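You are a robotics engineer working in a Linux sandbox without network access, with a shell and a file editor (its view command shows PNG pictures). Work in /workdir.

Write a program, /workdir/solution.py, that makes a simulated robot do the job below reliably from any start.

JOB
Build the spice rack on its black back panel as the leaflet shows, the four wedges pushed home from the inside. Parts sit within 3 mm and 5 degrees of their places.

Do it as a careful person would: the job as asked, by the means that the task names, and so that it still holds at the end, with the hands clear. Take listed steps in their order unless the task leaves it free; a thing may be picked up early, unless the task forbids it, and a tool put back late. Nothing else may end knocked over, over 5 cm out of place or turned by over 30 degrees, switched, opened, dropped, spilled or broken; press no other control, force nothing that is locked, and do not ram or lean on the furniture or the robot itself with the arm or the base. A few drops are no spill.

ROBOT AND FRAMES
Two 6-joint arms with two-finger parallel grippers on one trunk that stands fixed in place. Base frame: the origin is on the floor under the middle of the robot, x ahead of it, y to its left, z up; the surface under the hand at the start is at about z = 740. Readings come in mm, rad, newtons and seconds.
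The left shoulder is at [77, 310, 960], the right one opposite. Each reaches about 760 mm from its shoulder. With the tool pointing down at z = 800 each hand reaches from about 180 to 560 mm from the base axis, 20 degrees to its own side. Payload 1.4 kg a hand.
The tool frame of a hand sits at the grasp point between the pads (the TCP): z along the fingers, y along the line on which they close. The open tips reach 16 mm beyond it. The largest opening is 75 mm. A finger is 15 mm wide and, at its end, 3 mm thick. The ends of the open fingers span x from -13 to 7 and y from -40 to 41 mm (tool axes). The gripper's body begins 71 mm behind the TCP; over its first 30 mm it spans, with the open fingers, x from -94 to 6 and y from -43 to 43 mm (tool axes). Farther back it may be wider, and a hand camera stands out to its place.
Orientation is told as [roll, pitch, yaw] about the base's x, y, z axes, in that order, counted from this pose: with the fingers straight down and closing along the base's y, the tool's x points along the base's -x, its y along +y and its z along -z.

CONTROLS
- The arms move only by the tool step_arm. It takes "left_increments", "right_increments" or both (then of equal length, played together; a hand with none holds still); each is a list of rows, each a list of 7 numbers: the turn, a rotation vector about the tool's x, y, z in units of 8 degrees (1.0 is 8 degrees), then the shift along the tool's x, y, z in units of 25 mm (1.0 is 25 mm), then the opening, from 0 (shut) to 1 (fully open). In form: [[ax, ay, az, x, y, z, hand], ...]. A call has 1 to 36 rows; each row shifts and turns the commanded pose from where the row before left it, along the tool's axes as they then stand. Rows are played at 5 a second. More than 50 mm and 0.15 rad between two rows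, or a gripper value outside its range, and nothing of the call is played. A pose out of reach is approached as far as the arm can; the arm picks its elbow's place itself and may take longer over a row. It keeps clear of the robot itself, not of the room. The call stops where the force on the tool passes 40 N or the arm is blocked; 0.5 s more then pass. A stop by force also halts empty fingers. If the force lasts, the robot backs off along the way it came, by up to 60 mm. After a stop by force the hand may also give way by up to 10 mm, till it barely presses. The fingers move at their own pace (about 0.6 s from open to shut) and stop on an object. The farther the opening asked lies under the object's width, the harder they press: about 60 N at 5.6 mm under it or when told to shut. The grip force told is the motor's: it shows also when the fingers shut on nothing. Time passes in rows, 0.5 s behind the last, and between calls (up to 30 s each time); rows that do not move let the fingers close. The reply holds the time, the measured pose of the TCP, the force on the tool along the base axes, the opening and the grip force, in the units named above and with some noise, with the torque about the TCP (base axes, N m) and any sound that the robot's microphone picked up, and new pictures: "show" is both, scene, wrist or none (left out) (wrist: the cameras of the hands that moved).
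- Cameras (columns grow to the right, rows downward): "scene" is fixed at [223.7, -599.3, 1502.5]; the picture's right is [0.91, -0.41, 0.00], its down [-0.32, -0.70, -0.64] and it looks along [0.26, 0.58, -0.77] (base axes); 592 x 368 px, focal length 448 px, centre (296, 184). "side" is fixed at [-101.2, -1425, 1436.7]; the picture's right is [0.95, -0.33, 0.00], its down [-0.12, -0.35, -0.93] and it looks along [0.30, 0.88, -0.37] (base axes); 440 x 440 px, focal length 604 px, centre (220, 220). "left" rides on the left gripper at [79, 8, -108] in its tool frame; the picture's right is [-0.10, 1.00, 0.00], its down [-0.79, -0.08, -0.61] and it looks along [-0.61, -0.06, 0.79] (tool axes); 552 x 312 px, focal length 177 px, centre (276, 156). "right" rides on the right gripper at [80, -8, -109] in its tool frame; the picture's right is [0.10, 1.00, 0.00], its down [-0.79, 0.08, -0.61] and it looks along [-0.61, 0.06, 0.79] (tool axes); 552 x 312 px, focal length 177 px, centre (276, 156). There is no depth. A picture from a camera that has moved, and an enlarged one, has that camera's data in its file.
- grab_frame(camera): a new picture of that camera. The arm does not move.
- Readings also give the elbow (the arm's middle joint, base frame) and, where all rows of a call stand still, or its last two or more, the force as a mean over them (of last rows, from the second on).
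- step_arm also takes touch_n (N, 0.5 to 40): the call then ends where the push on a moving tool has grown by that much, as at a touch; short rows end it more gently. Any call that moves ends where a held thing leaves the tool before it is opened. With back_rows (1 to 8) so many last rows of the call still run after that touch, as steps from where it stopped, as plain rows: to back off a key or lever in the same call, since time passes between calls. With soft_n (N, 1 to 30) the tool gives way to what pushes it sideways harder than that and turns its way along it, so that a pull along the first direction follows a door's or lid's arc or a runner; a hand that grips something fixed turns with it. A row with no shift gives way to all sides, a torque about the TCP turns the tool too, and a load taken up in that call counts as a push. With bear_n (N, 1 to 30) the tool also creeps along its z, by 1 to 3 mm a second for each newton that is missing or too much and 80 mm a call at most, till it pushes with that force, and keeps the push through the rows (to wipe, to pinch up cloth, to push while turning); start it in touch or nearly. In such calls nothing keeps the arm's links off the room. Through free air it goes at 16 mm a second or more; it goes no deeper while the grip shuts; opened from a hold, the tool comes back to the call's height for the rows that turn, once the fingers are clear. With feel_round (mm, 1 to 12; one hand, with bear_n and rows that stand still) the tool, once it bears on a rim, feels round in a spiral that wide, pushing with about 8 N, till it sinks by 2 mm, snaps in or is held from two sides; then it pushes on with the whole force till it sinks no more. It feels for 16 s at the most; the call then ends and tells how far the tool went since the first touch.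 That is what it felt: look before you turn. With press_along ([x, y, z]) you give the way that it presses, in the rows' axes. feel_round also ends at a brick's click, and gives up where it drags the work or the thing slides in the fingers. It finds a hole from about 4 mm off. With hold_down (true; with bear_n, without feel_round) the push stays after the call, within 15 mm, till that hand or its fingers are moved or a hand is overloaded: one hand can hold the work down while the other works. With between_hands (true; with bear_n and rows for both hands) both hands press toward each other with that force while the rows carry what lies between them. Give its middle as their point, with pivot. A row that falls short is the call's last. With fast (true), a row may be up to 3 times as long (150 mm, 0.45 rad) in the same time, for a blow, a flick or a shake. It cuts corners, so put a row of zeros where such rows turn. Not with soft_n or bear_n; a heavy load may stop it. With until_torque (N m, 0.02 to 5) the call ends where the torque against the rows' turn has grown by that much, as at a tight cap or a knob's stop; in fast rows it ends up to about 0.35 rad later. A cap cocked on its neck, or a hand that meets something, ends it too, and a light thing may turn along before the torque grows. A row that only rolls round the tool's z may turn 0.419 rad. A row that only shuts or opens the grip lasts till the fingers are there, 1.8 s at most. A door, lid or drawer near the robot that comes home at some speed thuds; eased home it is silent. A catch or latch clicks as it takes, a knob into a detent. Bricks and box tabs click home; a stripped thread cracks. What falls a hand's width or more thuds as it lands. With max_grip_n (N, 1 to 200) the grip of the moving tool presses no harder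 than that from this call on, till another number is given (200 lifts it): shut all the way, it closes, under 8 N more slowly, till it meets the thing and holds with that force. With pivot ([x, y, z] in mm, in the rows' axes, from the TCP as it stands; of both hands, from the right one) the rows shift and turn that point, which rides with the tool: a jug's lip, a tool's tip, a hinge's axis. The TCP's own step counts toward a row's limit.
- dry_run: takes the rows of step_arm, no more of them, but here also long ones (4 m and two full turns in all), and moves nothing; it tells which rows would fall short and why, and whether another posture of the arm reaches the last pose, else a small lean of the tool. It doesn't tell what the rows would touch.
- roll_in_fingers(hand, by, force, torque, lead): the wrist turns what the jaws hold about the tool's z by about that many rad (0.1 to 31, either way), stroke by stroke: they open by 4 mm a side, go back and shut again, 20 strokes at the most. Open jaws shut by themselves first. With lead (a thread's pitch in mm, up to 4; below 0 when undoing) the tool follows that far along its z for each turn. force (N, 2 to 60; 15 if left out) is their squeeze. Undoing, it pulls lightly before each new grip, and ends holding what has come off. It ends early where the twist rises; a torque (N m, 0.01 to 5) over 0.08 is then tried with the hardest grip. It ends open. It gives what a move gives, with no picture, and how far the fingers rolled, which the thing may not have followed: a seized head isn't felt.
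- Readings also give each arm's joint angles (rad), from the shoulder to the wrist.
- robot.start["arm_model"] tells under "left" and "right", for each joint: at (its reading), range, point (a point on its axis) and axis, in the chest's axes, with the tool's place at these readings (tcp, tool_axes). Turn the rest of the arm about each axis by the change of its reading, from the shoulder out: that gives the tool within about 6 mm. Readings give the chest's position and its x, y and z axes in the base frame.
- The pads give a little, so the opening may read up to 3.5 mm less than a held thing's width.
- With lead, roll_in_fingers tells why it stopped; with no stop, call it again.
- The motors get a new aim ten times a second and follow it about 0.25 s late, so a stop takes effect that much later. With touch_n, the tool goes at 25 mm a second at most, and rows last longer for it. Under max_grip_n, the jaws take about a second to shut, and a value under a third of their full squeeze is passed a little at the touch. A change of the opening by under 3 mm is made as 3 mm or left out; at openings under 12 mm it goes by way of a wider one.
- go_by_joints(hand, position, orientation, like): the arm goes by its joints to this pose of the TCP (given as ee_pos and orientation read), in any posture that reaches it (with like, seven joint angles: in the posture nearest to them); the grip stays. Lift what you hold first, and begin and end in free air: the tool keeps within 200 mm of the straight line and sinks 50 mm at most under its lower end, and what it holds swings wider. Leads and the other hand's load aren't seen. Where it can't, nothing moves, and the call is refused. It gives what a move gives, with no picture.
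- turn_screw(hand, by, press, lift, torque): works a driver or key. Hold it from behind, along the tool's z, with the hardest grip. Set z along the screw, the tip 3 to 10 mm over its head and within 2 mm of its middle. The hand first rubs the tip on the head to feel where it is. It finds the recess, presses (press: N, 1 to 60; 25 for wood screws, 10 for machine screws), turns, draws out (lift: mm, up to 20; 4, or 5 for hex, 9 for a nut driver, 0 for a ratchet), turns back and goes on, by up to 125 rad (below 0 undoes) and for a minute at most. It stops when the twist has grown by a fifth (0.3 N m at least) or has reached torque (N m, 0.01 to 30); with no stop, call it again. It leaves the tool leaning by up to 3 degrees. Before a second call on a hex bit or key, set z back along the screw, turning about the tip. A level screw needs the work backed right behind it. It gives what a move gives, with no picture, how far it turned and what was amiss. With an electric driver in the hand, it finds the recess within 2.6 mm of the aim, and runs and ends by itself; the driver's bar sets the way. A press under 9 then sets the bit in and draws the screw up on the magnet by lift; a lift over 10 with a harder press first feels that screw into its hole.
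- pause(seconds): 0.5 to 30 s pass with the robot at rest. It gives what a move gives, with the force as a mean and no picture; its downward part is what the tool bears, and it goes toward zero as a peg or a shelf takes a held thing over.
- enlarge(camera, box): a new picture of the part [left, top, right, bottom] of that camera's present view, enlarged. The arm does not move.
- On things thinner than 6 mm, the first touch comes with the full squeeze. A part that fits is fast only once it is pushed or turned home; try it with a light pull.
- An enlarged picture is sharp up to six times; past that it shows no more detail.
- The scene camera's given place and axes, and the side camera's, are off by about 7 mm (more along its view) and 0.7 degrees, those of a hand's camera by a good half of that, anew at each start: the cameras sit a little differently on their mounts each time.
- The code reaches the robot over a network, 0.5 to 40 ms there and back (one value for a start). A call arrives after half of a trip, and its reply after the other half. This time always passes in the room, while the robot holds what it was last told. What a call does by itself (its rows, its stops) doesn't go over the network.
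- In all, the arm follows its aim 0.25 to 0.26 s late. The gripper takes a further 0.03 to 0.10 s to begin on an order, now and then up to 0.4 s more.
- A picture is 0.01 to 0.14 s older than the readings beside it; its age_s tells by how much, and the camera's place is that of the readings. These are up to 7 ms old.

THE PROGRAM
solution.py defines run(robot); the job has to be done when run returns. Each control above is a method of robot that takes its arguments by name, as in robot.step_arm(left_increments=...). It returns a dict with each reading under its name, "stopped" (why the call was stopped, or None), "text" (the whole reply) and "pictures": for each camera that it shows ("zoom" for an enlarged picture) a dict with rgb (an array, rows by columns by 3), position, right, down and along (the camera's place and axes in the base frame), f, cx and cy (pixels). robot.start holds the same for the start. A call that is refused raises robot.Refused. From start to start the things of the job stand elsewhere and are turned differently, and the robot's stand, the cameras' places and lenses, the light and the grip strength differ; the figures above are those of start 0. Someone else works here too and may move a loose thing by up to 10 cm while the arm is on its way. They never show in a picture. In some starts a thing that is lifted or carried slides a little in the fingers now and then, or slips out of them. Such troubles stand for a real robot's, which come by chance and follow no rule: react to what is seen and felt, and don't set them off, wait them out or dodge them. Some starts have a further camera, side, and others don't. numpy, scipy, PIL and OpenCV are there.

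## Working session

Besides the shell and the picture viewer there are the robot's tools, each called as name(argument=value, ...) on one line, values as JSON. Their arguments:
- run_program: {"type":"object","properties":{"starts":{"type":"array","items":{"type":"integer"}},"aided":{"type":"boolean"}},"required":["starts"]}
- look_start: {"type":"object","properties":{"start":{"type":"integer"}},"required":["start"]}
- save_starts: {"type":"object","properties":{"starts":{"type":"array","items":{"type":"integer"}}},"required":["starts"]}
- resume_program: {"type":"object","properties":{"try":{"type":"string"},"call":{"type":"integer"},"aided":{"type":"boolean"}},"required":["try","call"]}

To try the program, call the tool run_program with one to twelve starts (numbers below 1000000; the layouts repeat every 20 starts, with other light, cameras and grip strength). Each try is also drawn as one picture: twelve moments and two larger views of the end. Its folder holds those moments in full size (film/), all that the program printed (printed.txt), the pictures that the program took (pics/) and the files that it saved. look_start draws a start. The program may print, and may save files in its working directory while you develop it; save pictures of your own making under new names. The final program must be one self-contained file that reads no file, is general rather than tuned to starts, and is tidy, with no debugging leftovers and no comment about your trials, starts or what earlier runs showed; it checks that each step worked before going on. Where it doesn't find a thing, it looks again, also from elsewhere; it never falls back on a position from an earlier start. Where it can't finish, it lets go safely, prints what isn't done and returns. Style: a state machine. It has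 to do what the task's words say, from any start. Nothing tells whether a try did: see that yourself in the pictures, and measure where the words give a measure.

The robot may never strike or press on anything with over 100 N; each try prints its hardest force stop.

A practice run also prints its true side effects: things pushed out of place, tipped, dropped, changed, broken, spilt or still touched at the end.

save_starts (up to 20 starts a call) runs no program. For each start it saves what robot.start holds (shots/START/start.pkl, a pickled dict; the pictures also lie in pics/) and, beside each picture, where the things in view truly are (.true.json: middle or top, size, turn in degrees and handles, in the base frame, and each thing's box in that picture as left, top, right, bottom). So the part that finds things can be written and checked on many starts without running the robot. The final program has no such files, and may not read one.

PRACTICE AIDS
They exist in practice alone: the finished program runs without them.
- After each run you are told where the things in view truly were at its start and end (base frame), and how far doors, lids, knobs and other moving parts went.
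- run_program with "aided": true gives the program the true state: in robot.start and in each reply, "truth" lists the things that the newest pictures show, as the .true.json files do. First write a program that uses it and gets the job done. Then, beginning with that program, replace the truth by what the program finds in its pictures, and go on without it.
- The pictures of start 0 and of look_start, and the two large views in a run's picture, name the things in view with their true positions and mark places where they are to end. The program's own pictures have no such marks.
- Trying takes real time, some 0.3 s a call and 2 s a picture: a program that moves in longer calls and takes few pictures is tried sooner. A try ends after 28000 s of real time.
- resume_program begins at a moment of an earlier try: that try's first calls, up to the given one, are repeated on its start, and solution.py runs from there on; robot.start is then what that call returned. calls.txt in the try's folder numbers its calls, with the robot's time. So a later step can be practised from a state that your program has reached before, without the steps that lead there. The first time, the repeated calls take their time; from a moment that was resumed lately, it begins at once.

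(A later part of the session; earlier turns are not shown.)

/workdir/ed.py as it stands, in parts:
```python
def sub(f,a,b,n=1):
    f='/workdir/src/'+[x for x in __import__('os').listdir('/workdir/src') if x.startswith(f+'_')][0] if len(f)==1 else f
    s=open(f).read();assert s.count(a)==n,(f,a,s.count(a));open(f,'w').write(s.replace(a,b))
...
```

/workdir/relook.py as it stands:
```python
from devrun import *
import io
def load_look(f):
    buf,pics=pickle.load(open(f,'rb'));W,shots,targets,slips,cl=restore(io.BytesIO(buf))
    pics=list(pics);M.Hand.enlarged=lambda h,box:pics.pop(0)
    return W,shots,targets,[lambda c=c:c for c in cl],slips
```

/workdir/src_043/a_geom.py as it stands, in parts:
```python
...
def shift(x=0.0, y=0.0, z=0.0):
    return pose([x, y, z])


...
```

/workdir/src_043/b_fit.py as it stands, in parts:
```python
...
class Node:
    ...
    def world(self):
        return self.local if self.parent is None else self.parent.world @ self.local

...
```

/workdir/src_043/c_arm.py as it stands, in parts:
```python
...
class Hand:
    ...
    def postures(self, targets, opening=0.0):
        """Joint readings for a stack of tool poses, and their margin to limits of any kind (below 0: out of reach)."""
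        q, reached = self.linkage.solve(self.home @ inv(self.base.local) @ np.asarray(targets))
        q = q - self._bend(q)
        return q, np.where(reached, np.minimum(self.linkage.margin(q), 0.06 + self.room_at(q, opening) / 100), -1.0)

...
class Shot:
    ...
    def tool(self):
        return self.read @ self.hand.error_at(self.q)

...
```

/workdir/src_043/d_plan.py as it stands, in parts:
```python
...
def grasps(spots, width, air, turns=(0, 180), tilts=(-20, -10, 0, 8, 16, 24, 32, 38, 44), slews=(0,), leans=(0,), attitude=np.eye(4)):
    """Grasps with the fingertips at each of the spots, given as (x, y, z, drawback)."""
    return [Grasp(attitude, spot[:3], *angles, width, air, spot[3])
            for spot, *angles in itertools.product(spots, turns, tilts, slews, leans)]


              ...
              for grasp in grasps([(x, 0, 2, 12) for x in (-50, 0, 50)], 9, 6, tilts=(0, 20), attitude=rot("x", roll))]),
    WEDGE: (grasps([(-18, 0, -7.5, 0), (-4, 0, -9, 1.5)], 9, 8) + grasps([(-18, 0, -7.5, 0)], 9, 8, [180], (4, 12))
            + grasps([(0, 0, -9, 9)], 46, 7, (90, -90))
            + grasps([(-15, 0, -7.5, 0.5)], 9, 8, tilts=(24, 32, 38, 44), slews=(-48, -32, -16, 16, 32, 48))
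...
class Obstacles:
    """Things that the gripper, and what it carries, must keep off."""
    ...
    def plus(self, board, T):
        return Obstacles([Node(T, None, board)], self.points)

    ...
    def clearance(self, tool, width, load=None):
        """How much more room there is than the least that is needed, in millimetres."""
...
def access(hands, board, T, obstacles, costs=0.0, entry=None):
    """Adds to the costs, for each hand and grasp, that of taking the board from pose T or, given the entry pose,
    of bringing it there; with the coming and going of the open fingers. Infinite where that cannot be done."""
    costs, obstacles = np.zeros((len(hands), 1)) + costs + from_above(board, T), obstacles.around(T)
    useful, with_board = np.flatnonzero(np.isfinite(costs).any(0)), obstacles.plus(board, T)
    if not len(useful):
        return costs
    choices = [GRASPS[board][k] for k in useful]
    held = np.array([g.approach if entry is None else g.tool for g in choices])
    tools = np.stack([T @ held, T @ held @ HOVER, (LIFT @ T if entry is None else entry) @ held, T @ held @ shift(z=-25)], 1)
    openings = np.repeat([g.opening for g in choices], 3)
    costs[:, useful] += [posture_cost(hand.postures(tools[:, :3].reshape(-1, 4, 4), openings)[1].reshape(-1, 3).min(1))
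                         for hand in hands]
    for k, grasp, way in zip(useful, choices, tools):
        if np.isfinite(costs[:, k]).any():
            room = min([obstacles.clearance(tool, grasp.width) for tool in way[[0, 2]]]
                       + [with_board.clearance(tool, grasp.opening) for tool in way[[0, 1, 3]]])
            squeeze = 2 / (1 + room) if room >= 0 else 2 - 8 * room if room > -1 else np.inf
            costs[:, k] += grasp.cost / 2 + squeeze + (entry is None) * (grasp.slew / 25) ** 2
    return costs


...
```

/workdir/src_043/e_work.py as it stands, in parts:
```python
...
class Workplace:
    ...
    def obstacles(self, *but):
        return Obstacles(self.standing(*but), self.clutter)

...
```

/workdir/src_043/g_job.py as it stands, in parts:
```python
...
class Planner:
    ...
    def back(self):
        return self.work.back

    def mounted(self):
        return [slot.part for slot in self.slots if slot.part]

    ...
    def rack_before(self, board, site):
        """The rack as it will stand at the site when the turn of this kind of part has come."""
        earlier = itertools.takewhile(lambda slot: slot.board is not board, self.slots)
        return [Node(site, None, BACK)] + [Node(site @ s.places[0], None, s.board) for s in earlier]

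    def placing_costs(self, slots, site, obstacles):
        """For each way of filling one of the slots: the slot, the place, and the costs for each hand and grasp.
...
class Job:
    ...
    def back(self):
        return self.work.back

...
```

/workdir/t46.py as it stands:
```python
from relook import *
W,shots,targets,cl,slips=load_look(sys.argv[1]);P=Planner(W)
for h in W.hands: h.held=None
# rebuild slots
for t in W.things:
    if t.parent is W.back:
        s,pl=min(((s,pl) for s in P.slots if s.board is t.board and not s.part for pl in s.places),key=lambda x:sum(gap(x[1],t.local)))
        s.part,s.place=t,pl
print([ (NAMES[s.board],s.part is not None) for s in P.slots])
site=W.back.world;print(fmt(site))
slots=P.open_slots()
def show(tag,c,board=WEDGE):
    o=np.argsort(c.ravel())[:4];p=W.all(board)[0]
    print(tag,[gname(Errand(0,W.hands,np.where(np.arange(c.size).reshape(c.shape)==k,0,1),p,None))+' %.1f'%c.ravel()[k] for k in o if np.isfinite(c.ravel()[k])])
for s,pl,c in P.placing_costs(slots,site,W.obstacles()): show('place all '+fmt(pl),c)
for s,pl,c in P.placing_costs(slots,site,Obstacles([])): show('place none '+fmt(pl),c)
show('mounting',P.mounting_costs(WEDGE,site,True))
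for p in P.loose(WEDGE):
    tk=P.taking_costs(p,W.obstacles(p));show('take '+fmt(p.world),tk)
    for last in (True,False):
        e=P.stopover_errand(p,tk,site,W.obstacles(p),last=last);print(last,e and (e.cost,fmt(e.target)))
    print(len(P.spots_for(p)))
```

```bash
cd /workdir; export OMP_NUM_THREADS=1 OPENBLAS_NUM_THREADS=1; cat >> t46.py <<'EOF'
s=slots[0];T=site@s.places[0];h=W.hands[0]
for t in [W.back]+P.mounted():
    c=P.placing_costs(slots,site,Obstacles([t]))[0][2];show('only '+NAMES[t.board]+fmt(t.local),c)
for g in GRASPS[WEDGE]:
    if g.tool[0,0]>=0.5 and g.cost<MAKESHIFT and g.slew==0:
        tools=[T@g.tool,T@g.tool@HOVER,T@FITTINGS[WEDGE].entry@g.tool]
        ob=W.obstacles()
        print(np.round(g.tool[:3,3],1),np.round(g.tool[:3,2],2),'%.1f'%g.cost,[np.round(hh.postures(tools,g.opening)[1],2) for hh in W.hands],[round(ob.clearance(t,g.opening),1) for t in tools])
EOF
python3 t46.py runs/043_start158/L/172.pkl | tail -45; cat src/c_arm.py | sed -n 1,200p
```

```text
False None
702
only back panel(392.9 -87.8 746.4 | 0.2 -0.5 -94.6) ['left wedge u-18 turn180 tilt24 1.6', 'left wedge u-15 turn180 tilt24 slew48 2.2', 'left wedge u-15 turn180 tilt24 slew-48 2.2', 'left wedge u-15 turn180 tilt24 slew-32 2.2']
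only side panel(-99.8 -0.4 43.7 | 0.0 -0.0 90.1) []
only side panel(100.0 0.1 43.5 | -0.0 -0.1 89.9) ['left wedge u-18 turn180 tilt24 1.6', 'left wedge u-15 turn180 tilt24 slew48 2.2', 'left wedge u-15 turn180 tilt24 slew-48 2.2', 'left wedge u-15 turn180 tilt24 slew-32 2.2']
only shelf(0.3 -75.3 36.2 | 0.4 0.0 -179.8) ['left wedge u-18 turn180 tilt24 1.6', 'left wedge u-15 turn180 tilt24 slew48 2.2', 'left wedge u-15 turn180 tilt24 slew-48 2.2', 'left wedge u-15 turn180 tilt24 slew-32 2.2']
only shelf(0.1 14.8 36.2 | 0.0 -0.0 -179.9) ['left wedge u-18 turn180 tilt24 1.6', 'left wedge u-15 turn180 tilt24 slew32 2.2', 'left wedge u-15 turn180 tilt24 slew-32 2.2', 'left wedge u-15 turn180 tilt24 slew-16 2.3']
only divider(0.2 -29.8 35.9 | 0.1 -0.0 89.9) ['left wedge u-18 turn180 tilt24 1.6', 'left wedge u-15 turn180 tilt24 slew48 2.2', 'left wedge u-15 turn180 tilt24 slew-48 2.2', 'left wedge u-15 turn180 tilt24 slew-32 2.2']
only rail(0.1 -31.8 70.6 | 0.2 -0.0 -180.0) ['left wedge u-18 turn180 tilt24 1.6', 'left wedge u-15 turn180 tilt24 slew48 2.2', 'left wedge u-15 turn180 tilt24 slew-48 2.2', 'left wedge u-15 turn180 tilt24 slew-32 2.2']
only rail(-0.1 57.8 70.1 | -0.1 -0.2 0.0) ['left wedge u-18 turn180 tilt24 1.8', 'left wedge u-15 turn180 tilt24 slew16 2.7', 'left wedge u-15 turn180 tilt24 slew48 2.7', 'left wedge u-15 turn180 tilt24 slew-16 2.7']
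only wedge(100.1 -31.3 86.4 | -0.3 0.0 -0.1) ['left wedge u-18 turn180 tilt24 1.6', 'left wedge u-15 turn180 tilt24 slew48 2.2', 'left wedge u-15 turn180 tilt24 slew-48 2.2', 'left wedge u-15 turn180 tilt24 slew-32 2.2']
only wedge(100.9 58.0 85.8 | 0.0 -0.0 -0.0) ['left wedge u-18 turn180 tilt24 1.6', 'left wedge u-15 turn180 tilt24 slew48 2.2', 'left wedge u-15 turn180 tilt24 slew-48 2.2', 'left wedge u-15 turn180 tilt24 slew-32 2.2']
only wedge(-101.0 -32.0 86.0 | 0.0 0.0 180.0) ['left wedge u-18 turn180 tilt24 1.6', 'left wedge u-15 turn180 tilt24 slew48 2.2', 'left wedge u-15 turn180 tilt24 slew-48 2.2', 'left wedge u-15 turn180 tilt24 slew-32 2.2']
[-24.4   0.    9.1] [ 0.34 -0.   -0.94] 1.3 [array([-1., -1., -1.]), array([-0.1 , -0.06, -0.01])] [np.float64(2.5), 15.0, 15.0]
[-21.8   0.    9.1] [ 0.17 -0.   -0.98] 0.5 [array([-1., -1., -1.]), array([-0.14, -0.12, -0.06])] [np.float64(2.5), 15.0, 15.0]
[-19.    0.    8.5] [-0.  0. -1.] 0.1 [array([-1., -1., -1.]), array([-0.19, -0.19, -0.11])] [np.float64(2.7), 15.0, 15.0]
[-16.8  -0.    9.3] [-0.14  0.   -0.99] 0.0 [array([ 0.24, -0.11, -1.  ]), array([-0.23, -0.24, -0.16])] [np.float64(2.0), 15.0, 15.0]
[-14.6  -0.    9.7] [-0.28  0.   -0.96] 0.2 [array([0.44, 0.27, 0.03]), array([-0.29, -1.  , -0.22])] [np.float64(0.7), 15.0, 15.0]
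[-12.4  -0.    9.8] [-0.41  0.   -0.91] 0.7 [array([0.6 , 0.44, 0.44]), array([-1.  , -1.  , -0.29])] [np.float64(-0.4), 15.0, 15.0]
[-10.4  -0.    9.6] [-0.53  0.   -0.85] 1.5 [array([0.74, 0.58, 0.63]), array([-1., -1., -1.])] [np.float64(-0.4), 15.0, 15.0]
[-8.9 -0.   9.2] [-0.62  0.   -0.79] 2.2 [array([0.84, 0.68, 0.76]), array([-1., -1., -1.])] [np.float64(-0.4), 15.0, 15.0]
[-7.6 -0.   8.7] [-0.69  0.   -0.72] 3.1 [array([0.81, 0.77, 0.85]), array([-1., -1., -1.])] [np.float64(-0.4), 15.0, 15.0]
[-10.4   0.    7.6] [ 0.34 -0.   -0.94] 2.8 [array([-1., -1., -1.]), array([-0.13, -0.09, -0.04])] [np.float64(-0.4), 15.0, 15.0]
[-7.8  0.   7.6] [ 0.17 -0.   -0.98] 2.0 [array([-1., -1., -1.]), array([-0.16, -0.15, -0.08])] [np.float64(-0.4), 15.0, 15.0]
[-5.  0.  7.] [-0.  0. -1.] 1.6 [array([-0.02, -1.  , -1.  ]), array([-0.21, -0.21, -0.14])] [np.float64(-0.4), 15.0, 15.0]
[-2.8 -0.   7.8] [-0.14  0.   -0.99] 1.5 [array([ 0.3 ,  0.09, -1.  ]), array([-0.25, -0.27, -0.19])] [np.float64(-0.4), 15.0, 15.0]
[-0.6 -0.   8.2] [-0.28  0.   -0.96] 1.8 [array([0.47, 0.3 , 0.24]), array([-1.  , -1.  , -0.24])] [np.float64(-0.4), 15.0, 15.0]
[ 1.6 -0.   8.3] [-0.41  0.   -0.91] 2.2 [array([0.61, 0.46, 0.47]), array([-1., -1., -1.])] [np.float64(-0.4), 15.0, 15.0]
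[ 3.6 -0.   8.1] [-0.53  0.   -0.85] 3.0 [array([0.75, 0.59, 0.64]), array([-1., -1., -1.])] [np.float64(-0.4), 15.0, 15.0]
[ 5.1 -0.   7.7] [-0.62  0.   -0.79] 3.8 [array([0.84, 0.67, 0.77]), array([-1., -1., -1.])] [np.float64(-0.4), 15.0, 15.0]
[ 6.4 -0.   7.2] [-0.69  0.   -0.72] 4.6 [array([0.8 , 0.76, 0.84]), array([-1., -1., -1.])] [np.float64(-0.4), 15.0, 15.0]
[-17.9  -0.    8.9] [-0.07  0.   -1.  ] 0.0 [array([ 0.04, -1.  , -1.  ]), array([-0.21, -0.21, -0.13])] [np.float64(2.5), 15.0, 15.0]
[-15.7  -0.    9.5] [-0.21  0.   -0.98] 0.1 [array([ 0.35,  0.15, -1.  ]), array([-0.26, -1.  , -0.19])] [np.float64(1.2), 15.0, 15.0]
[-16.   0.  14.] [-0.  0. -1.] 5.1 [array([-1., -1., -1.]), array([-0.19, -0.19, -0.12])] [np.float64(0.8), 15.0, 15.0]
[-16.   0.  14.] [-0.  0. -1.] 5.1 [array([-1., -1., -1.]), array([-0.19, -0.19, -0.12])] [np.float64(0.8), 15.0, 15.0]
[-16.   0.  14.] [-0.  0. -1.] 5.1 [array([-1., -1., -1.]), array([-0.19, -0.19, -0.12])] [np.float64(0.8), 15.0, 15.0]
[-16.   0.  14.] [-0.  0. -1.] 5.1 [array([-1., -1., -1.]), array([-0.19, -0.19, -0.12])] [np.float64(0.8), 15.0, 15.0]
[-11.6  -0.   15.2] [-0.28  0.   -0.96] 5.2 [array([0.43, 0.25, 0.03]), array([-0.29, -1.  , -0.23])] [np.float64(-0.6), 15.0, 15.0]
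[-11.6  -0.   15.2] [-0.28  0.   -0.96] 5.2 [array([0.43, 0.25, 0.03]), array([-0.29, -1.  , -0.23])] [np.float64(-0.6), 15.0, 15.0]
[-11.6  -0.   15.2] [-0.28  0.   -0.96] 5.2 [array([0.43, 0.25, 0.03]), array([-0.29, -1.  , -0.23])] [np.float64(-0.6), 15.0, 15.0]
[-11.6  -0.   15.2] [-0.28  0.   -0.96] 5.2 [array([0.43, 0.25, 0.03]), array([-0.29, -1.  , -0.23])] [np.float64(-0.6), 15.0, 15.0]
[-7.4 -0.  15.1] [-0.53  0.   -0.85] 6.5 [array([0.72, 0.56, 0.61]), array([-1., -1., -1.])] [np.float64(-1.4), 15.0, 15.0]
[-7.4 -0.  15.1] [-0.53  0.   -0.85] 6.5 [array([0.72, 0.56, 0.61]), array([-1., -1., -1.])] [np.float64(-1.4), 15.0, 15.0]
[-7.4 -0.  15.1] [-0.53  0.   -0.85] 6.5 [array([0.72, 0.56, 0.61]), array([-1., -1., -1.])] [np.float64(-1.4), 15.0, 15.0]
[-7.4 -0.  15.1] [-0.53  0.   -0.85] 6.5 [array([0.72, 0.56, 0.61]), array([-1., -1., -1.])] [np.float64(-1.4), 15.0, 15.0]


# ---------------------------------------------------------------- arms and hands

def box_distance(points, boxes):
    """Distance of each point from the nearest of some boxes, given by their low and high corners."""
    outside = np.maximum(boxes[:, 0] - points[..., None, :], points[..., None, :] - boxes[:, 1])
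    return np.linalg.norm(outside.clip(0), axis=-1).min(-1, initial=np.inf)


class Linkage:
    """Kinematics of one arm, for single postures and for stacks of them."""

    STRAIGHT_ELBOW = 0.24
    MASSES = (1.4, 1.0, 0.45, 0.4, 0.9)
    PLATFORM = np.array([[(-200, -470, 794), (157, 470, 857)]])
    # Spheres round the hand: x, y, z, radius, and the way that they go as the fingers open.
    HAND = np.array([(87, 0, -121, 16, 0), (45, 0, -121, 12, 0), (-15, 0, -5, 22, 0), (-42, 0, -130, 45, 0), (-42, 0, -190, 50, 0)]
                    + [sphere for x in (6.5, -44, -94) for way in (-1, 1)
                       for sphere in ((x, 24 * way, -60, 18, way), (x, 43 * way, -95, 11, 0), (x / 2, 14 * way, -33, 18, way))])

    def __init__(self, model, chest):
        self.used = [k for k, (low, high) in enumerate(model["range"]) if high > low]
        self.at, self.range = np.array(model["at"])[self.used], np.array(model["range"])[self.used]
        self.range[2, 0] = self.STRAIGHT_ELBOW + 0.15
        self.points = apply(chest, np.array(model["point"])[self.used])
        self.axes = np.array(model["axis"])[self.used] @ chest[:3, :3].T
        self.axes /= np.linalg.norm(self.axes, axis=1)[:, None]
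        self.sense = np.sign(self.axes[0, 2])
        self.tool = chest @ pose(model["tcp"], squared(np.array(model["tool_axes"]).T))
        self.twists = np.zeros((6, 4, 4))
        self.twists[:, :3, :3] = np.cross(np.eye(3), self.axes[:, None])
        self.twists[:, :3, 3] = np.cross(self.points, self.axes)

    def _walk(self, q):
        T, points, axes = np.broadcast_to(np.eye(4), q.shape[:-1] + (4, 4)), [], []
        for k, S in enumerate(self.twists):
            points.append(T[..., :3, :3] @ self.points[k] + T[..., :3, 3])
            axes.append(T[..., :3, :3] @ self.axes[k])
            angle = (q[..., k] - self.at[k])[..., None, None]
            T = T @ (np.eye(4) + np.sin(angle) * S + (1 - np.cos(angle)) * (S @ S))
        return T @ self.tool, np.stack(points, -2), np.stack(axes, -2)

    def forward(self, q):
        return self._walk(q)[0]

    def jacobian(self, q):
        """The tool's pose, and how it shifts and turns in its own axes with each joint."""
        T, points, axes = self._walk(q)
        R = T[..., :3, :3]
        return T, np.concatenate([np.cross(axes, T[..., None, :3, 3] - points) @ R, axes @ R], -1).swapaxes(-1, -2)

    def load(self, q):
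        """Torque of the arm's own weight on each joint, in N m."""
        T, p, axes = self._walk(q)
        centres = [(p[..., 1, :] + p[..., 2, :]) / 2, (p[..., 2, :] + p[..., 3, :]) / 2, p[..., 3, :], p[..., 4, :],
                   (p[..., 5, :] + T[..., :3, :] @ [-40, 0, -40, 1]) / 2]
        return sum((np.cross(centre[..., None, :] - p, [0, 0, -9.81e-3 * mass]) * axes).sum(-1) * (np.arange(6) <= k + 1)
                   for k, (centre, mass) in enumerate(zip(centres, self.MASSES)))

    def solve(self, targets):
        """Elbow-up joint angles for a stack of tool poses, and which of the poses they reach."""
        away = targets[:, :2, :] @ [-40, 0, -150, 1] - self.points[0, :2]
        heading = np.arctan2(away[:, 1], away[:, 0])
        yaw = np.arctan2(-targets[:, 0, 1], targets[:, 1, 1])
        q = np.c_[self.sense * heading, np.tile([0.6, 1.4, 0.9, np.pi / 2], (len(targets), 1)), self.sense * (heading - yaw)]
        scale = np.array([1, 1, 1, 200, 200, 200])
        for _ in range(18):
            T, J = self.jacobian(q)
            back = T[:, :3, :3].swapaxes(1, 2)
            miss = np.c_[(back @ (targets - T)[:, :3, 3:])[..., 0],
                         Rotation.from_matrix(back @ targets[:, :3, :3]).as_rotvec()] * scale
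            if np.abs(miss).max() < 0.01:
                break
            J = J * scale[:, None]
            step = np.linalg.solve(J.swapaxes(1, 2) @ J + 30 * np.eye(6), J.swapaxes(1, 2) @ miss[..., None])[..., 0]
            q = q + step / np.maximum(1, np.abs(step).max(1, keepdims=True) / 0.5)
            q[:, 2] = np.maximum(q[:, 2], self.STRAIGHT_ELBOW + 0.05)
        q[:, 5] = np.radians(wrap(np.degrees(q[:, 5])))
        return q, np.abs(miss).max(1) < 0.5

    def spheres(self, q, opening=0.0):
        """Centres and radii of spheres round the hand, and then round the wrist and the forearm."""
        T, joints, axes = self._walk(q)
        hand = self.HAND[:, :3] + np.multiply.outer(np.divide(opening, 2), self.HAND[:, 4:] * [0, 1, 0])
        forearm = joints[..., 2:3, :] + np.linspace(0, 1, 6)[:, None] * (joints[..., 3:4, :] - joints[..., 2:3, :])
        hand = hand @ T[..., :3, :3].swapaxes(-1, -2) + T[..., None, :3, 3]
        return np.concatenate([hand, (joints - 22 * self.sense * axes)[..., 4:5, :], forearm], -2), np.r_[self.HAND[:, 3], 50, [42] * 6]

    def body_clearance(self, q, opening):
        """Distance of the hand from the robot's platform, from the arms' feet on it and from its own upper arm."""
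        p, joints = self.spheres(q, opening)[0][..., :len(self.HAND), :], self._walk(q)[1]
        foot = np.array([[self.points[1] - [0, 0, 100], self.points[1] + [0, 0, 30]]])
        shoulder, upper_arm = joints[..., 1:2, :], joints[..., 2:3, :] - joints[..., 1:2, :]
        along = (((p - shoulder) * upper_arm).sum(-1) / (upper_arm ** 2).sum(-1)).clip(0, 1)
        limbs = np.minimum(box_distance(p, np.vstack([foot, foot * [1, -1, 1]])),
                           np.linalg.norm(p - shoulder - along[..., None] * upper_arm, axis=-1))
        return (np.minimum(box_distance(p, self.PLATFORM) - 2, limbs - 52) - self.HAND[:, 3]).min(-1)

    def margin(self, q):
        return np.minimum(q - self.range[:, 0], self.range[:, 1] - q).min(-1)


class Solid:
    """A convex piece of the gripper, and the distance that it should keep from things."""

    def __init__(self, corners, margin):
        self.corners, self.margin = np.array(corners, float), margin
        self.planes = np.unique(ConvexHull(self.corners).equations.round(4), axis=0)

    def distance(self, points):
        return (points @ self.planes[:, :3].T + self.planes[:, 3]).max(1)


def block(xs, ys, zs):
    return [(x, y, z) for x in xs for y in ys for z in zs]


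TIP = 16.0
FINGER = [Solid(block((6.5, -5), (0, 2.5), [TIP]) + block((6.5, -30), (0, 6.5), [-11]), 1.5),
          Solid(block((6.5, -30), (0, 6.5), [-11]) + block((6.5, -66), (0, 20), [-45]), 2.5),
          Solid(block((6.5, -66), (0, 20), [-45]) + block((6.5, -94), (0, 24), (-55, -71)), 5)]
PALM = Solid(block((6.5, -94), (-43, 43), (-68, -130)), 6)
CAMERA = Solid(block((74, 101), (-22, 22), (-107, -135)) + block([6.5], (-22, 22), (-100, -130)), 10)
WRIST = Solid(block((20, -104), (-62, 62), (-130, -230)), 6)


class FingerFit(Fit):
    """Finds how a hand's camera sits on its mount from the outline of the hand's own fingers."""

    # Start and end of each edge of one finger, and the way from it to the background.
    EDGES = [((5.4, 3.2, 13.6), (8.6, 6.2, -16.4), (0, 1, 0)), ((8.6, 6.2, -16.4), (9.0, 18.3, -46.4), (0, 1, 0)),
             ((-6.9, -0.45, 12.6), (-42.3, 1.6, -26.4), (0, -1, 0)), ((5.4, 0.5, 14.6), (5.4, 1.3, 14.6), (1, 0, 1))]

    def __init__(self, hand, view):
        self.fingers = Node(np.eye(4), hand.frame)
        hand.belief.put(self.fingers, spread(0.4, 0.25))
        super().__init__(hand.belief, [self.fingers], [], [view])
        edges = np.array(self.EDGES) + np.array([[0, hand.width / 2, 0], [0, hand.width / 2, 0], [0, 0, 0]])
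        self.lines = np.vstack([edges, edges * [1, -1, 1]])

    def outline(self, view, thing, spacing):
        counts = [16, 16, 16, 3] * 2
        edge = np.repeat(np.arange(8), counts)
        s = np.concatenate([np.linspace(0.1, 0.9, n) for n in counts])[:, None]
        a, b, out = self.lines[edge].swapaxes(0, 1)
        points = apply(thing.world, a + s * (b - a))
        pixels = view.project(points)
        run = view.project(apply(thing.world, b)) - view.project(apply(thing.world, a))
        normals = run[:, ::-1] * [1, -1] / np.hypot(*run.T)[:, None]
        outside = view.project(points + out @ thing.world[:3, :3].T) - pixels
        normals *= np.sign((normals * outside).sum(1))[:, None]
        keep = view.shows(pixels)
        return points[keep], pixels[keep], normals[keep], np.tile([NAVY, UNKNOWN], (keep.sum(), 1)), edge[keep]


def camera_pose(picture):
    return pose(picture["position"], squared(np.c_[picture["right"], picture["down"], picture["along"]]))


def between(start, end, fractions):
    """Poses on the straight way from one pose to another."""
    step = to_vector(inv(start) @ end)
    return [start @ from_vector(step * f) for f in fractions]


def gap(a, b):
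    """Distance in millimetres and angle in degrees between two poses."""
    step = to_vector(inv(a) @ b)
    return np.linalg.norm(step[:3]), np.degrees(np.linalg.norm(step[3:]))


class Hand:
    """One arm with its gripper and camera. Poses given to it are true poses: it allows for the difference
    between the motors' readings and the real tool, which it learns from every picture."""

    FULL_OPENING = 75.0
    JITTER = spread(0.8, 0.18)
    STIFFNESS = np.array([300.0, 300.0, 300.0, 12.0, 12.0, 10.0])

    def __init__(self, robot, name, belief):
        start = robot.start
        self.robot, self.name, self.belief = robot, name, belief
        self.side = 1 if name == "left" else -1
        chest = pose(start["chest position"], squared(np.array(start["chest axes"]).T))
        self.linkage = Linkage(start["arm_model"][name], chest)
        self._expect_errors()
        self.frame, self.residual = Node(np.eye(4)), np.eye(4)
        self.held, self.grasp, self.overhead = None, None, np.zeros((0, 2, 3))
        self._read(start)
        self.aim, self.opening = self.read, min(self.width, self.FULL_OPENING)
        self.told_mount = inv(self.read) @ camera_pose(start["pictures"][name])
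        self.camera = Node(self.told_mount, self.frame)
        belief.put(self.camera, spread([3, 3, 5], 0.25))

    def _expect_errors(self):
        """Joint offsets, sag under the arm's weight and a shift of its base, which cancel in the home posture."""
        self.offsets, self.sag = Numbers(np.radians([0, 0, -1, 0, 0, 0])), Numbers(np.radians([0, 0.04, 0.2, 0.28, 0.75, 0]))
        self.belief.put(self.offsets, np.diag(np.radians([0.6, 0.6, 1.1, 2.4, 1.7, 2.2]) ** 2))
        self.belief.put(self.sag, np.diag(np.radians([0.001, 0.03, 0.05, 0.15, 0.3, 0.3]) ** 2))
```

```bash
cd /workdir; export OMP_NUM_THREADS=1 OPENBLAS_NUM_THREADS=1; cat > t47.py <<'EOF'
exec(open('t46.py').read().split("for s,pl,c in")[0])
s=slots[0];T=site@s.places[0];ob=W.obstacles();wb=ob.plus(WEDGE,T)
for x in (-18,-20):
  for g in grasps([(x,0,-7.5,0)],9,8,[180],(12,16,18,20,22,24,28,32)):
    tools=[T@g.tool,T@g.tool@HOVER,T@FITTINGS[WEDGE].entry@g.tool,T@g.tool@shift(z=-25)]
    print(x,np.round(g.tool[:3,2],2),np.round(W.hands[0].postures(tools[:3],g.opening)[1],2),[round(float(ob.clearance(tools[k],g.width)),1) for k in (0,2)],[round(float(wb.clearance(tools[k],g.opening)),1) for k in (0,1,3)])
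EOF
python3 t47.py runs/043_start158/L/172.pkl; sed -n 200,363p src/c_arm.py
```

```text
[('side panel', True), ('side panel', True), ('shelf', True), ('shelf', True), ('divider', True), ('rail', True), ('rail', True), ('wedge', True), ('wedge', True), ('wedge', True), ('wedge', False)]
(392.9 -87.8 746.4 | 0.2 -0.5 -94.6)
-18 [-0.21  0.   -0.98] [ 0.35  0.15 -1.  ] [0.9, 15.0] [1.2, 15.0, 6.5]
-18 [-0.28  0.   -0.96] [0.44 0.27 0.03] [-0.1, 15.0] [0.7, 15.0, 6.5]
-18 [-0.31  0.   -0.95] [0.48 0.32 0.18] [-0.6, 15.0] [0.3, 15.0, 6.5]
-18 [-0.34  0.   -0.94] [0.52 0.36 0.28] [-1.1, 15.0] [-0.0, 15.0, 6.5]
-18 [-0.37  0.   -0.93] [0.56 0.4  0.37] [-1.5, 15.0] [-0.4, 15.0, 6.5]
-18 [-0.41  0.   -0.91] [0.6  0.44 0.44] [-2.0, 15.0] [-0.4, 15.0, 6.5]
-18 [-0.47  0.   -0.88] [0.67 0.51 0.54] [-2.9, 15.0] [-0.4, 15.0, 6.5]
-18 [-0.53  0.   -0.85] [0.74 0.58 0.63] [-3.5, 15.0] [-0.4, 15.0, 6.4]
-20 [-0.21  0.   -0.98] [ 0.34  0.15 -1.  ] [2.8, 15.0] [2.7, 15.0, 6.5]
-20 [-0.28  0.   -0.96] [ 0.43  0.26 -0.02] [1.8, 15.0] [2.2, 15.0, 6.5]
-20 [-0.31  0.   -0.95] [0.48 0.31 0.16] [1.3, 15.0] [1.8, 15.0, 6.5]
-20 [-0.34  0.   -0.94] [0.52 0.36 0.26] [0.8, 15.0] [1.3, 15.0, 6.5]
-20 [-0.37  0.   -0.93] [0.56 0.4  0.35] [0.3, 15.0] [1.1, 15.0, 6.5]
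-20 [-0.41  0.   -0.91] [0.59 0.44 0.42] [-0.2, 15.0] [1.1, 15.0, 6.5]
-20 [-0.47  0.   -0.88] [0.67 0.51 0.53] [-1.1, 15.0] [0.3, 15.0, 6.5]
-20 [-0.53  0.   -0.85] [0.74 0.58 0.63] [-2.1, 15.0] [-0.4, 15.0, 6.5]
        self.belief.put(self.sag, np.diag(np.radians([0.001, 0.03, 0.05, 0.15, 0.3, 0.3]) ** 2))
        self.home = shift(300, self.side * 310, 990) @ DOWN
        q = self.linkage.solve(self.home[None])[0][0]
        gain = -self.linkage.jacobian(q)[1] * np.c_[[1, 1, 1, 0, 0, 0]]
        self.base = Node(self.home @ from_vector(gain @ self._bend(q)) @ rot("y", -0.6))
        self.belief.put(self.base, spread(2.5, 0.35), [(self.offsets, gain), (self.sag, gain * self.linkage.load(q))])

    def _read(self, reply):
        turn = Rotation.from_euler("xyz", reply[self.name + "_orientation"]).as_matrix()
        self.read = pose(reply[self.name + "_ee_pos"], turn) @ DOWN
        self.q = np.array(reply[self.name + "_joint angles"])[self.linkage.used]
        self.width, self.force = reply[self.name + "_width"], np.array(reply[self.name + "_ft_force"])
        self.update_pose()

    def update_pose(self):
        self.frame.local = self.read @ self.error_at(self.q) @ self.residual

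    def _bend(self, q):
        return self.offsets.value + self.sag.value * self.linkage.load(q)

    def error_at(self, q):
        return inv(self.linkage.forward(q)) @ self.pose_at(q)

    @property
    def pose(self):
        return self.frame.local

    def pose_at(self, q):
        return self.base.local @ inv(self.home) @ self.linkage.forward(q + self._bend(q))

    def room_at(self, q, opening):
        """Distance of the arm from the robot's body and from what hangs over the bench."""
        centres, radii = self.linkage.spheres(q + self._bend(q), opening)
        overhead = box_distance(apply(self.base.local @ inv(self.home), centres), self.overhead) - radii
        return np.minimum(self.linkage.body_clearance(q, opening), overhead.min(-1) - 13)

    def postures(self, targets, opening=0.0):
        """Joint readings for a stack of tool poses, and their margin to limits of any kind (below 0: out of reach)."""
        q, reached = self.linkage.solve(self.home @ inv(self.base.local) @ np.asarray(targets))
        q = q - self._bend(q)
        return q, np.where(reached, np.minimum(self.linkage.margin(q), 0.06 + self.room_at(q, opening) / 100), -1.0)

    def _reading_for(self, target, push=None):
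        """What to ask of the motors so that the tool is at the target while it pushes with (force, point)."""
        q = self.postures([target])[0][0]
        reading = target @ inv(self.error_at(q) @ self.residual)
        if push is None:
            return reading
        force, point = push[0] @ target[:3, :3], apply(inv(target), push[1])
        torques = np.r_[force, np.cross(point, force)] @ self.linkage.jacobian(q)[1] / 1000
        give = torques * (1 / self.STIFFNESS + self.sag.value.clip(0))
        return reading @ inv(self.linkage.forward(q)) @ self.linkage.forward(q + give)

    def _play(self, readings):
        """Sends the tool through poses as the motors read them."""
        for first in range(0, len(readings), 36):
            rows = []
            for reading in readings[first:first + 36]:
                step = to_vector(inv(self.aim) @ reading)
                rows.append([*np.degrees(step[3:]) / 8, *step[:3] / 25, self.opening / self.FULL_OPENING])
                self.aim = reading
            reply = self.robot.step_arm(**{self.name + "_increments": np.round(rows, 5).tolist()}, show="none")
            self._read(reply)
            if reply["stopped"] or "out of reach" in reply["text"]:
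                (distance, angle), self.aim = gap(self.aim, self.read), self.read
                if reply["stopped"]:
                    raise Setback(f"the {self.name} arm was stopped: {reply['stopped']}")
                if distance > 25 or angle > 10:
                    raise OutOfReach(f"the {self.name} arm fell short")

    def glide(self, *targets, speed=60.0, pushes=None):
        """Moves along straight lines through the targets, at about this many millimetres a second."""
        readings = [self.aim]
        for target, push in zip(targets, pushes or itertools.repeat(None)):
            end = self._reading_for(target, push)
            distance, angle = gap(readings[-1], end)
            count = int(np.ceil(max(distance, 4 * angle, 0.1) / (speed / 5)))
            readings += between(readings[-1], end, np.arange(1, count + 1) / count)
        self._play(readings[1:])

    def follow(self, route):
        """Moves through a dense route of postures."""
        self.aim = self.read
        self._play(list(self.linkage.forward(route)))

    def settle(self, target, mm=1.0, degrees=0.5, tries=3):
        """Corrects the tool's place until it rests at the target, or on something."""
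        for _ in range(tries):
            distance, angle = gap(self.pose, target)
            if distance < mm and angle < degrees or self.is_bearing():
                break
            self.allow_for_lag(0.8)
            self.glide(target, speed=100)

    def allow_for_lag(self, share):
        """Makes later moves ask for more by this share of what the tool now trails its command."""
        self.aim = between(self.aim, self.read, [share])[0]

    def lower_until_touch(self):
        down = self.read[:3, :3].T @ [0, 0, -8 / 25]
        rows = [[0, 0, 0, *down.tolist(), self.opening / self.FULL_OPENING]] * int(min(36, (self.pose[2, 3] - BENCH_Z) / 8))
        self._read(self.robot.step_arm(**{self.name + "_increments": rows}, touch_n=6, show="none"))
        self.aim = self.read

    def grip(self, opening):
        self.opening = opening
        self._play([self.aim] * 2)

    def is_bearing(self):
        return self.force[2] > 7

    def is_holding(self):
        return -4 < self.width - self.grasp.width < 2

    def keep_correction(self):
        self.residual = inv(self.read @ self.error_at(self.q)) @ self.pose

    def outlines(self):
        """The corners of the gripper's pieces, in the tool's frame."""
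        fingers = [(s.corners + [0, self.width / 2, 0]) * [1, way, 1] for s in FINGER for way in (-1, 1)]
        return fingers + [PALM.corners]

    def shoot(self, *others):
        """Takes a picture, in which the other hands may be in the way."""
        picture = self.robot.grab_frame(camera=self.name)["pictures"][self.name]
        self.read, self.residual = camera_pose(picture) @ inv(self.told_mount), np.eye(4)
        screens = [apply(hand.pose, corners) for hand in others for corners in hand.outlines() + [CAMERA.corners, WRIST.corners]]
        return Shot(self, picture, screens)

    def enlarged(self, box):
        return self.robot.enlarge(camera=self.name, box=box)["pictures"]["zoom"]


class Shot:
    """A picture from a hand's camera, with the posture that it was taken in."""

    def __init__(self, hand, picture, screens):
        self.hand, self.picture, self.screens = hand, picture, screens
        self.q, self.read, self.outlines = hand.q, hand.read, hand.outlines()

    def tool(self):
        return self.read @ self.hand.error_at(self.q)

    def _view(self, picture, camera):
        view = View(picture, camera)
        tool = camera.world @ inv(self.hand.camera.local)
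        view.hide([apply(tool, corners) for corners in self.outlines] + self.screens, view.f / 110)
        return view

    def view(self):
        """The view from the hand's own camera node, with the hand's frame put where it was, so that a fit corrects it."""
        hand = self.hand
        hand.frame.local = self.tool()
        gain = hand.linkage.jacobian(self.q)[1]
        hand.belief.put(hand.frame, hand.JITTER, [(hand.offsets, gain), (hand.sag, gain * hand.linkage.load(self.q)),
                                                  (hand.base, adjoint(inv(hand.pose) @ hand.base.local))])
        return self._view(self.picture, hand.camera)

    def close_up(self, box):
        return self._view(self.hand.enlarged(box), self.hand.camera)

    def fixed_view(self):
        """The view from a camera node of its own, placed as well as is known now."""
        return self._view(self.picture, Node(self.tool() @ self.hand.camera.local))
```

```bash
cd /workdir; export OMP_NUM_THREADS=1 OPENBLAS_NUM_THREADS=1; cat ed.py; cat > t48.py <<'EOF'
exec(open('t46.py').read().split("site=W.back")[0])
import time
for s in P.slots: s.part=None
W.hands[0].overhead=W.hands[1].overhead=np.zeros((0,2,3))
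z=W.back.world[2,3]
for yaw in map(float,sys.argv[2:]):
  print('yaw',yaw)
  for y in range(-150,151,30):
    row=[]
    for x in range(340,481,20):
        site=shift(x,y,z)@rot('z',yaw);worst=(0,'')
        for k,s in enumerate(P.slots):
            if s.board not in (SIDE,WEDGE,SHELF): continue
            rack=Obstacles(P.rack_before(s.board,site))
            c=min(c.min() for _,_,c in P.placing_costs([s],site,rack))
            worst=max(worst,(c,k))
        row.append('%5.1f/%-2s'%worst)
    print('%5d'%y,' '.join(row),flush=True)
EOF
time python3 t48.py runs/043_start158/L/172.pkl -95
```

```text
def sub(f,a,b,n=1):
    f='/workdir/src/'+[x for x in __import__('os').listdir('/workdir/src') if x.startswith(f+'_')][0] if len(f)==1 else f
    s=open(f).read();assert s.count(a)==n,(f,a,s.count(a));open(f,'w').write(s.replace(a,b))
def between(f,a,b,new):
    """replace from the start of a up to (not including) b"""
    f='/workdir/src/'+[x for x in __import__('os').listdir('/workdir/src') if x.startswith(f+'_')][0] if len(f)==1 else f
    s=open(f).read();assert s.count(a)==1,(f,a,s.count(a));i=s.index(a);j=s.index(b,i+1) if b else len(s);open(f,'w').write(s[:i]+new+s[j:])
[('side panel', True), ('side panel', True), ('shelf', True), ('shelf', True), ('divider', True), ('rail', True), ('rail', True), ('wedge', True), ('wedge', True), ('wedge', True), ('wedge', False)]
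yaw -95.0
 -150   inf/10   inf/10   inf/10   inf/10   inf/10   inf/9    inf/9    inf/9 
 -120   2.5/10   inf/10   inf/10   inf/10   inf/10   inf/10   inf/10   inf/10
  -90   1.5/10   1.8/10   3.1/10   inf/10   inf/10   inf/10   inf/10   inf/10
  -60   1.1/10   1.3/10   1.7/10   2.7/10   inf/10   inf/10   inf/10   inf/10
  -30   1.0/10   1.1/10   1.2/10   1.6/10   2.8/10   inf/10   inf/10   inf/10
    0   0.9/10   1.0/10   1.1/10   1.3/10   1.8/10   3.1/10   inf/10   inf/10
   30   0.9/10   1.0/10   1.0/10   1.2/8    1.6/8    2.7/8    inf/10   inf/10
   60   1.0/8    1.0/8    1.3/8    1.6/8    2.7/8    4.6/8    4.2/8    inf/10
   90   1.1/8    1.4/8    1.7/8    2.9/8    3.4/8    3.0/8    3.6/8    inf/10
  120   1.5/8    2.4/8    3.0/8    2.7/8    2.4/8    2.4/7    2.9/7    inf/10
  150   2.6/8    2.4/8    2.2/8    2.2/7    2.5/7    2.3/7    2.2/7    inf/10
real	3m23.523s
user	3m23.122s
sys	0m0.118s
```

```bash
cd /workdir; export OMP_NUM_THREADS=1 OPENBLAS_NUM_THREADS=1; python3 - <<'EOF'
from ed import *
sub('d',"""+ grasps([(-18, 0, -7.5, 0)], 9, 8, [180], (4, 12))
            + grasps([(0, 0, -9, 9)], 46, 7, (90, -90))""","""+ grasps([(-18, 0, -7.5, 0)], 9, 8, [180], (4, 12))
            + grasps([(-20, 0, -7.5, 2)], 9, 8, [180], (20, 26, 32)) + grasps([(0, 0, -9, 9)], 46, 7, (90, -90))""")
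sub('d',"if room > -1 else np.inf","if room > -2.5 else np.inf")
EOF
sed -i 's/if s.board not in (SIDE,WEDGE,SHELF): continue/if k not in (7,8,9,10): continue/' t48.py
(python3 t48.py runs/043_start158/L/172.pkl -95 > v/a.txt &  python3 t48.py runs/043_start158/L/172.pkl -85 > v/b.txt; wait); cat v/a.txt v/b.txt; grep -h "survey c" runs/04[023]_*/log.txt | grep -o "back([^)]*)" | sort | uniq | head -0; for d in runs/040_* runs/042_*; do echo $d $(grep -o "back([^)]*)" $d/log.txt | sed -n '1p;$p'); done
```

```text
[('side panel', True), ('side panel', True), ('shelf', True), ('shelf', True), ('divider', True), ('rail', True), ('rail', True), ('wedge', True), ('wedge', True), ('wedge', True), ('wedge', False)]
yaw -95.0
 -150   6.1/10   9.8/10  22.0/10   inf/10   inf/10   7.1/9   10.0/9   22.2/9 
 -120   2.5/10   5.1/10   9.6/10  21.9/10   inf/10   inf/10   inf/10   inf/10
  -90   1.5/10   1.8/10   3.1/10   9.5/10  22.0/10   inf/10   inf/10   inf/10
  -60   1.1/10   1.3/10   1.7/10   2.7/10   9.6/10  22.1/10   inf/10   inf/10
  -30   1.0/10   1.1/10   1.2/10   1.6/10   2.8/10   9.7/10  22.8/10   inf/10
    0   0.9/10   1.0/10   1.1/10   1.3/10   1.8/10   3.1/10  10.3/10   inf/10
   30   0.9/10   1.0/10   1.0/10   1.2/8    1.6/8    2.7/8    6.0/10  23.7/10
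   60   1.0/8    1.0/8    1.3/8    1.6/8    2.7/8    4.6/8    4.2/8   24.0/10
   90   1.1/8    1.4/8    1.7/8    2.9/8    3.4/8    3.0/8    3.6/8   25.5/10
  120   1.5/8    2.4/8    3.0/8    2.7/8    2.4/8    2.4/7    2.9/7    inf/10
  150   2.6/8    2.4/8    2.2/8    2.2/7    2.5/7    2.3/7    2.2/7    inf/10
[('side panel', True), ('side panel', True), ('shelf', True), ('shelf', True), ('divider', True), ('rail', True), ('rail', True), ('wedge', True), ('wedge', True), ('wedge', True), ('wedge', False)]
yaw -85.0
 -150   2.8/10   3.3/10   2.9/10   2.6/10   2.8/9    3.1/9    2.8/9    4.0/8 
 -120   1.5/10   2.4/10   4.4/10   4.0/10   3.4/10   3.0/10   4.2/9    5.4/8 
  -90   1.1/10   1.4/10   1.8/10   3.1/10   5.1/10   4.6/10   4.0/10   7.8/8 
  -60   1.0/10   1.1/10   1.3/10   1.6/10   2.8/10   8.2/10   6.1/10  33.1/10
  -30   0.9/10   1.0/10   1.1/10   1.3/10   1.6/10   2.9/10   9.5/10  22.8/8 
    0   0.9/8    1.0/8    1.1/8    1.2/8    1.7/8    2.9/8    9.9/8    inf/8 
   30   1.0/8    1.0/8    1.2/8    1.6/8    2.7/8    9.6/8   22.3/8    inf/8 
   60   1.0/8    1.2/8    1.6/8    2.6/8    7.2/8   22.0/8    inf/8    inf/8 
   90   1.4/8    1.7/8    2.9/8    9.5/8   21.9/8    inf/8    inf/8    inf/8 
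  120   2.4/8    5.1/8    9.6/8   21.9/8    inf/8    6.4/8    5.6/8    9.7/7 
  150   6.0/8    6.0/8    5.3/8    4.8/8    4.4/8    6.6/7    9.9/7    5.7/7 
runs/040_start134
runs/040_start135 back(512 -16 746|-105) back(512 -16 746|-105)
runs/040_start136
runs/040_start137 back(410 -22 747|-90) back(410 -22 747|-90)
runs/040_start138 back(510 -73 746|-91) back(510 -73 746|-91)
runs/040_start139 back(488 -12 746|-91) back(488 -12 746|-91)
runs/040_start140
runs/040_start141
runs/040_start142
runs/040_start143
runs/040_start144 back(415 -34 746|-91) back(415 -34 746|-91)
runs/040_start145 back(410 -35 745|90) back(410 -36 746|90)
runs/042_start146
runs/042_start147
runs/042_start148
runs/042_start149
runs/042_start150
runs/042_start151
runs/042_start152 back(414 -31 746|-90) back(414 -31 746|-90)
runs/042_start153
runs/042_start154
runs/042_start155
runs/042_start156
runs/042_start157 back(415 -36 747|-89) back(415 -36 747|-89)
```

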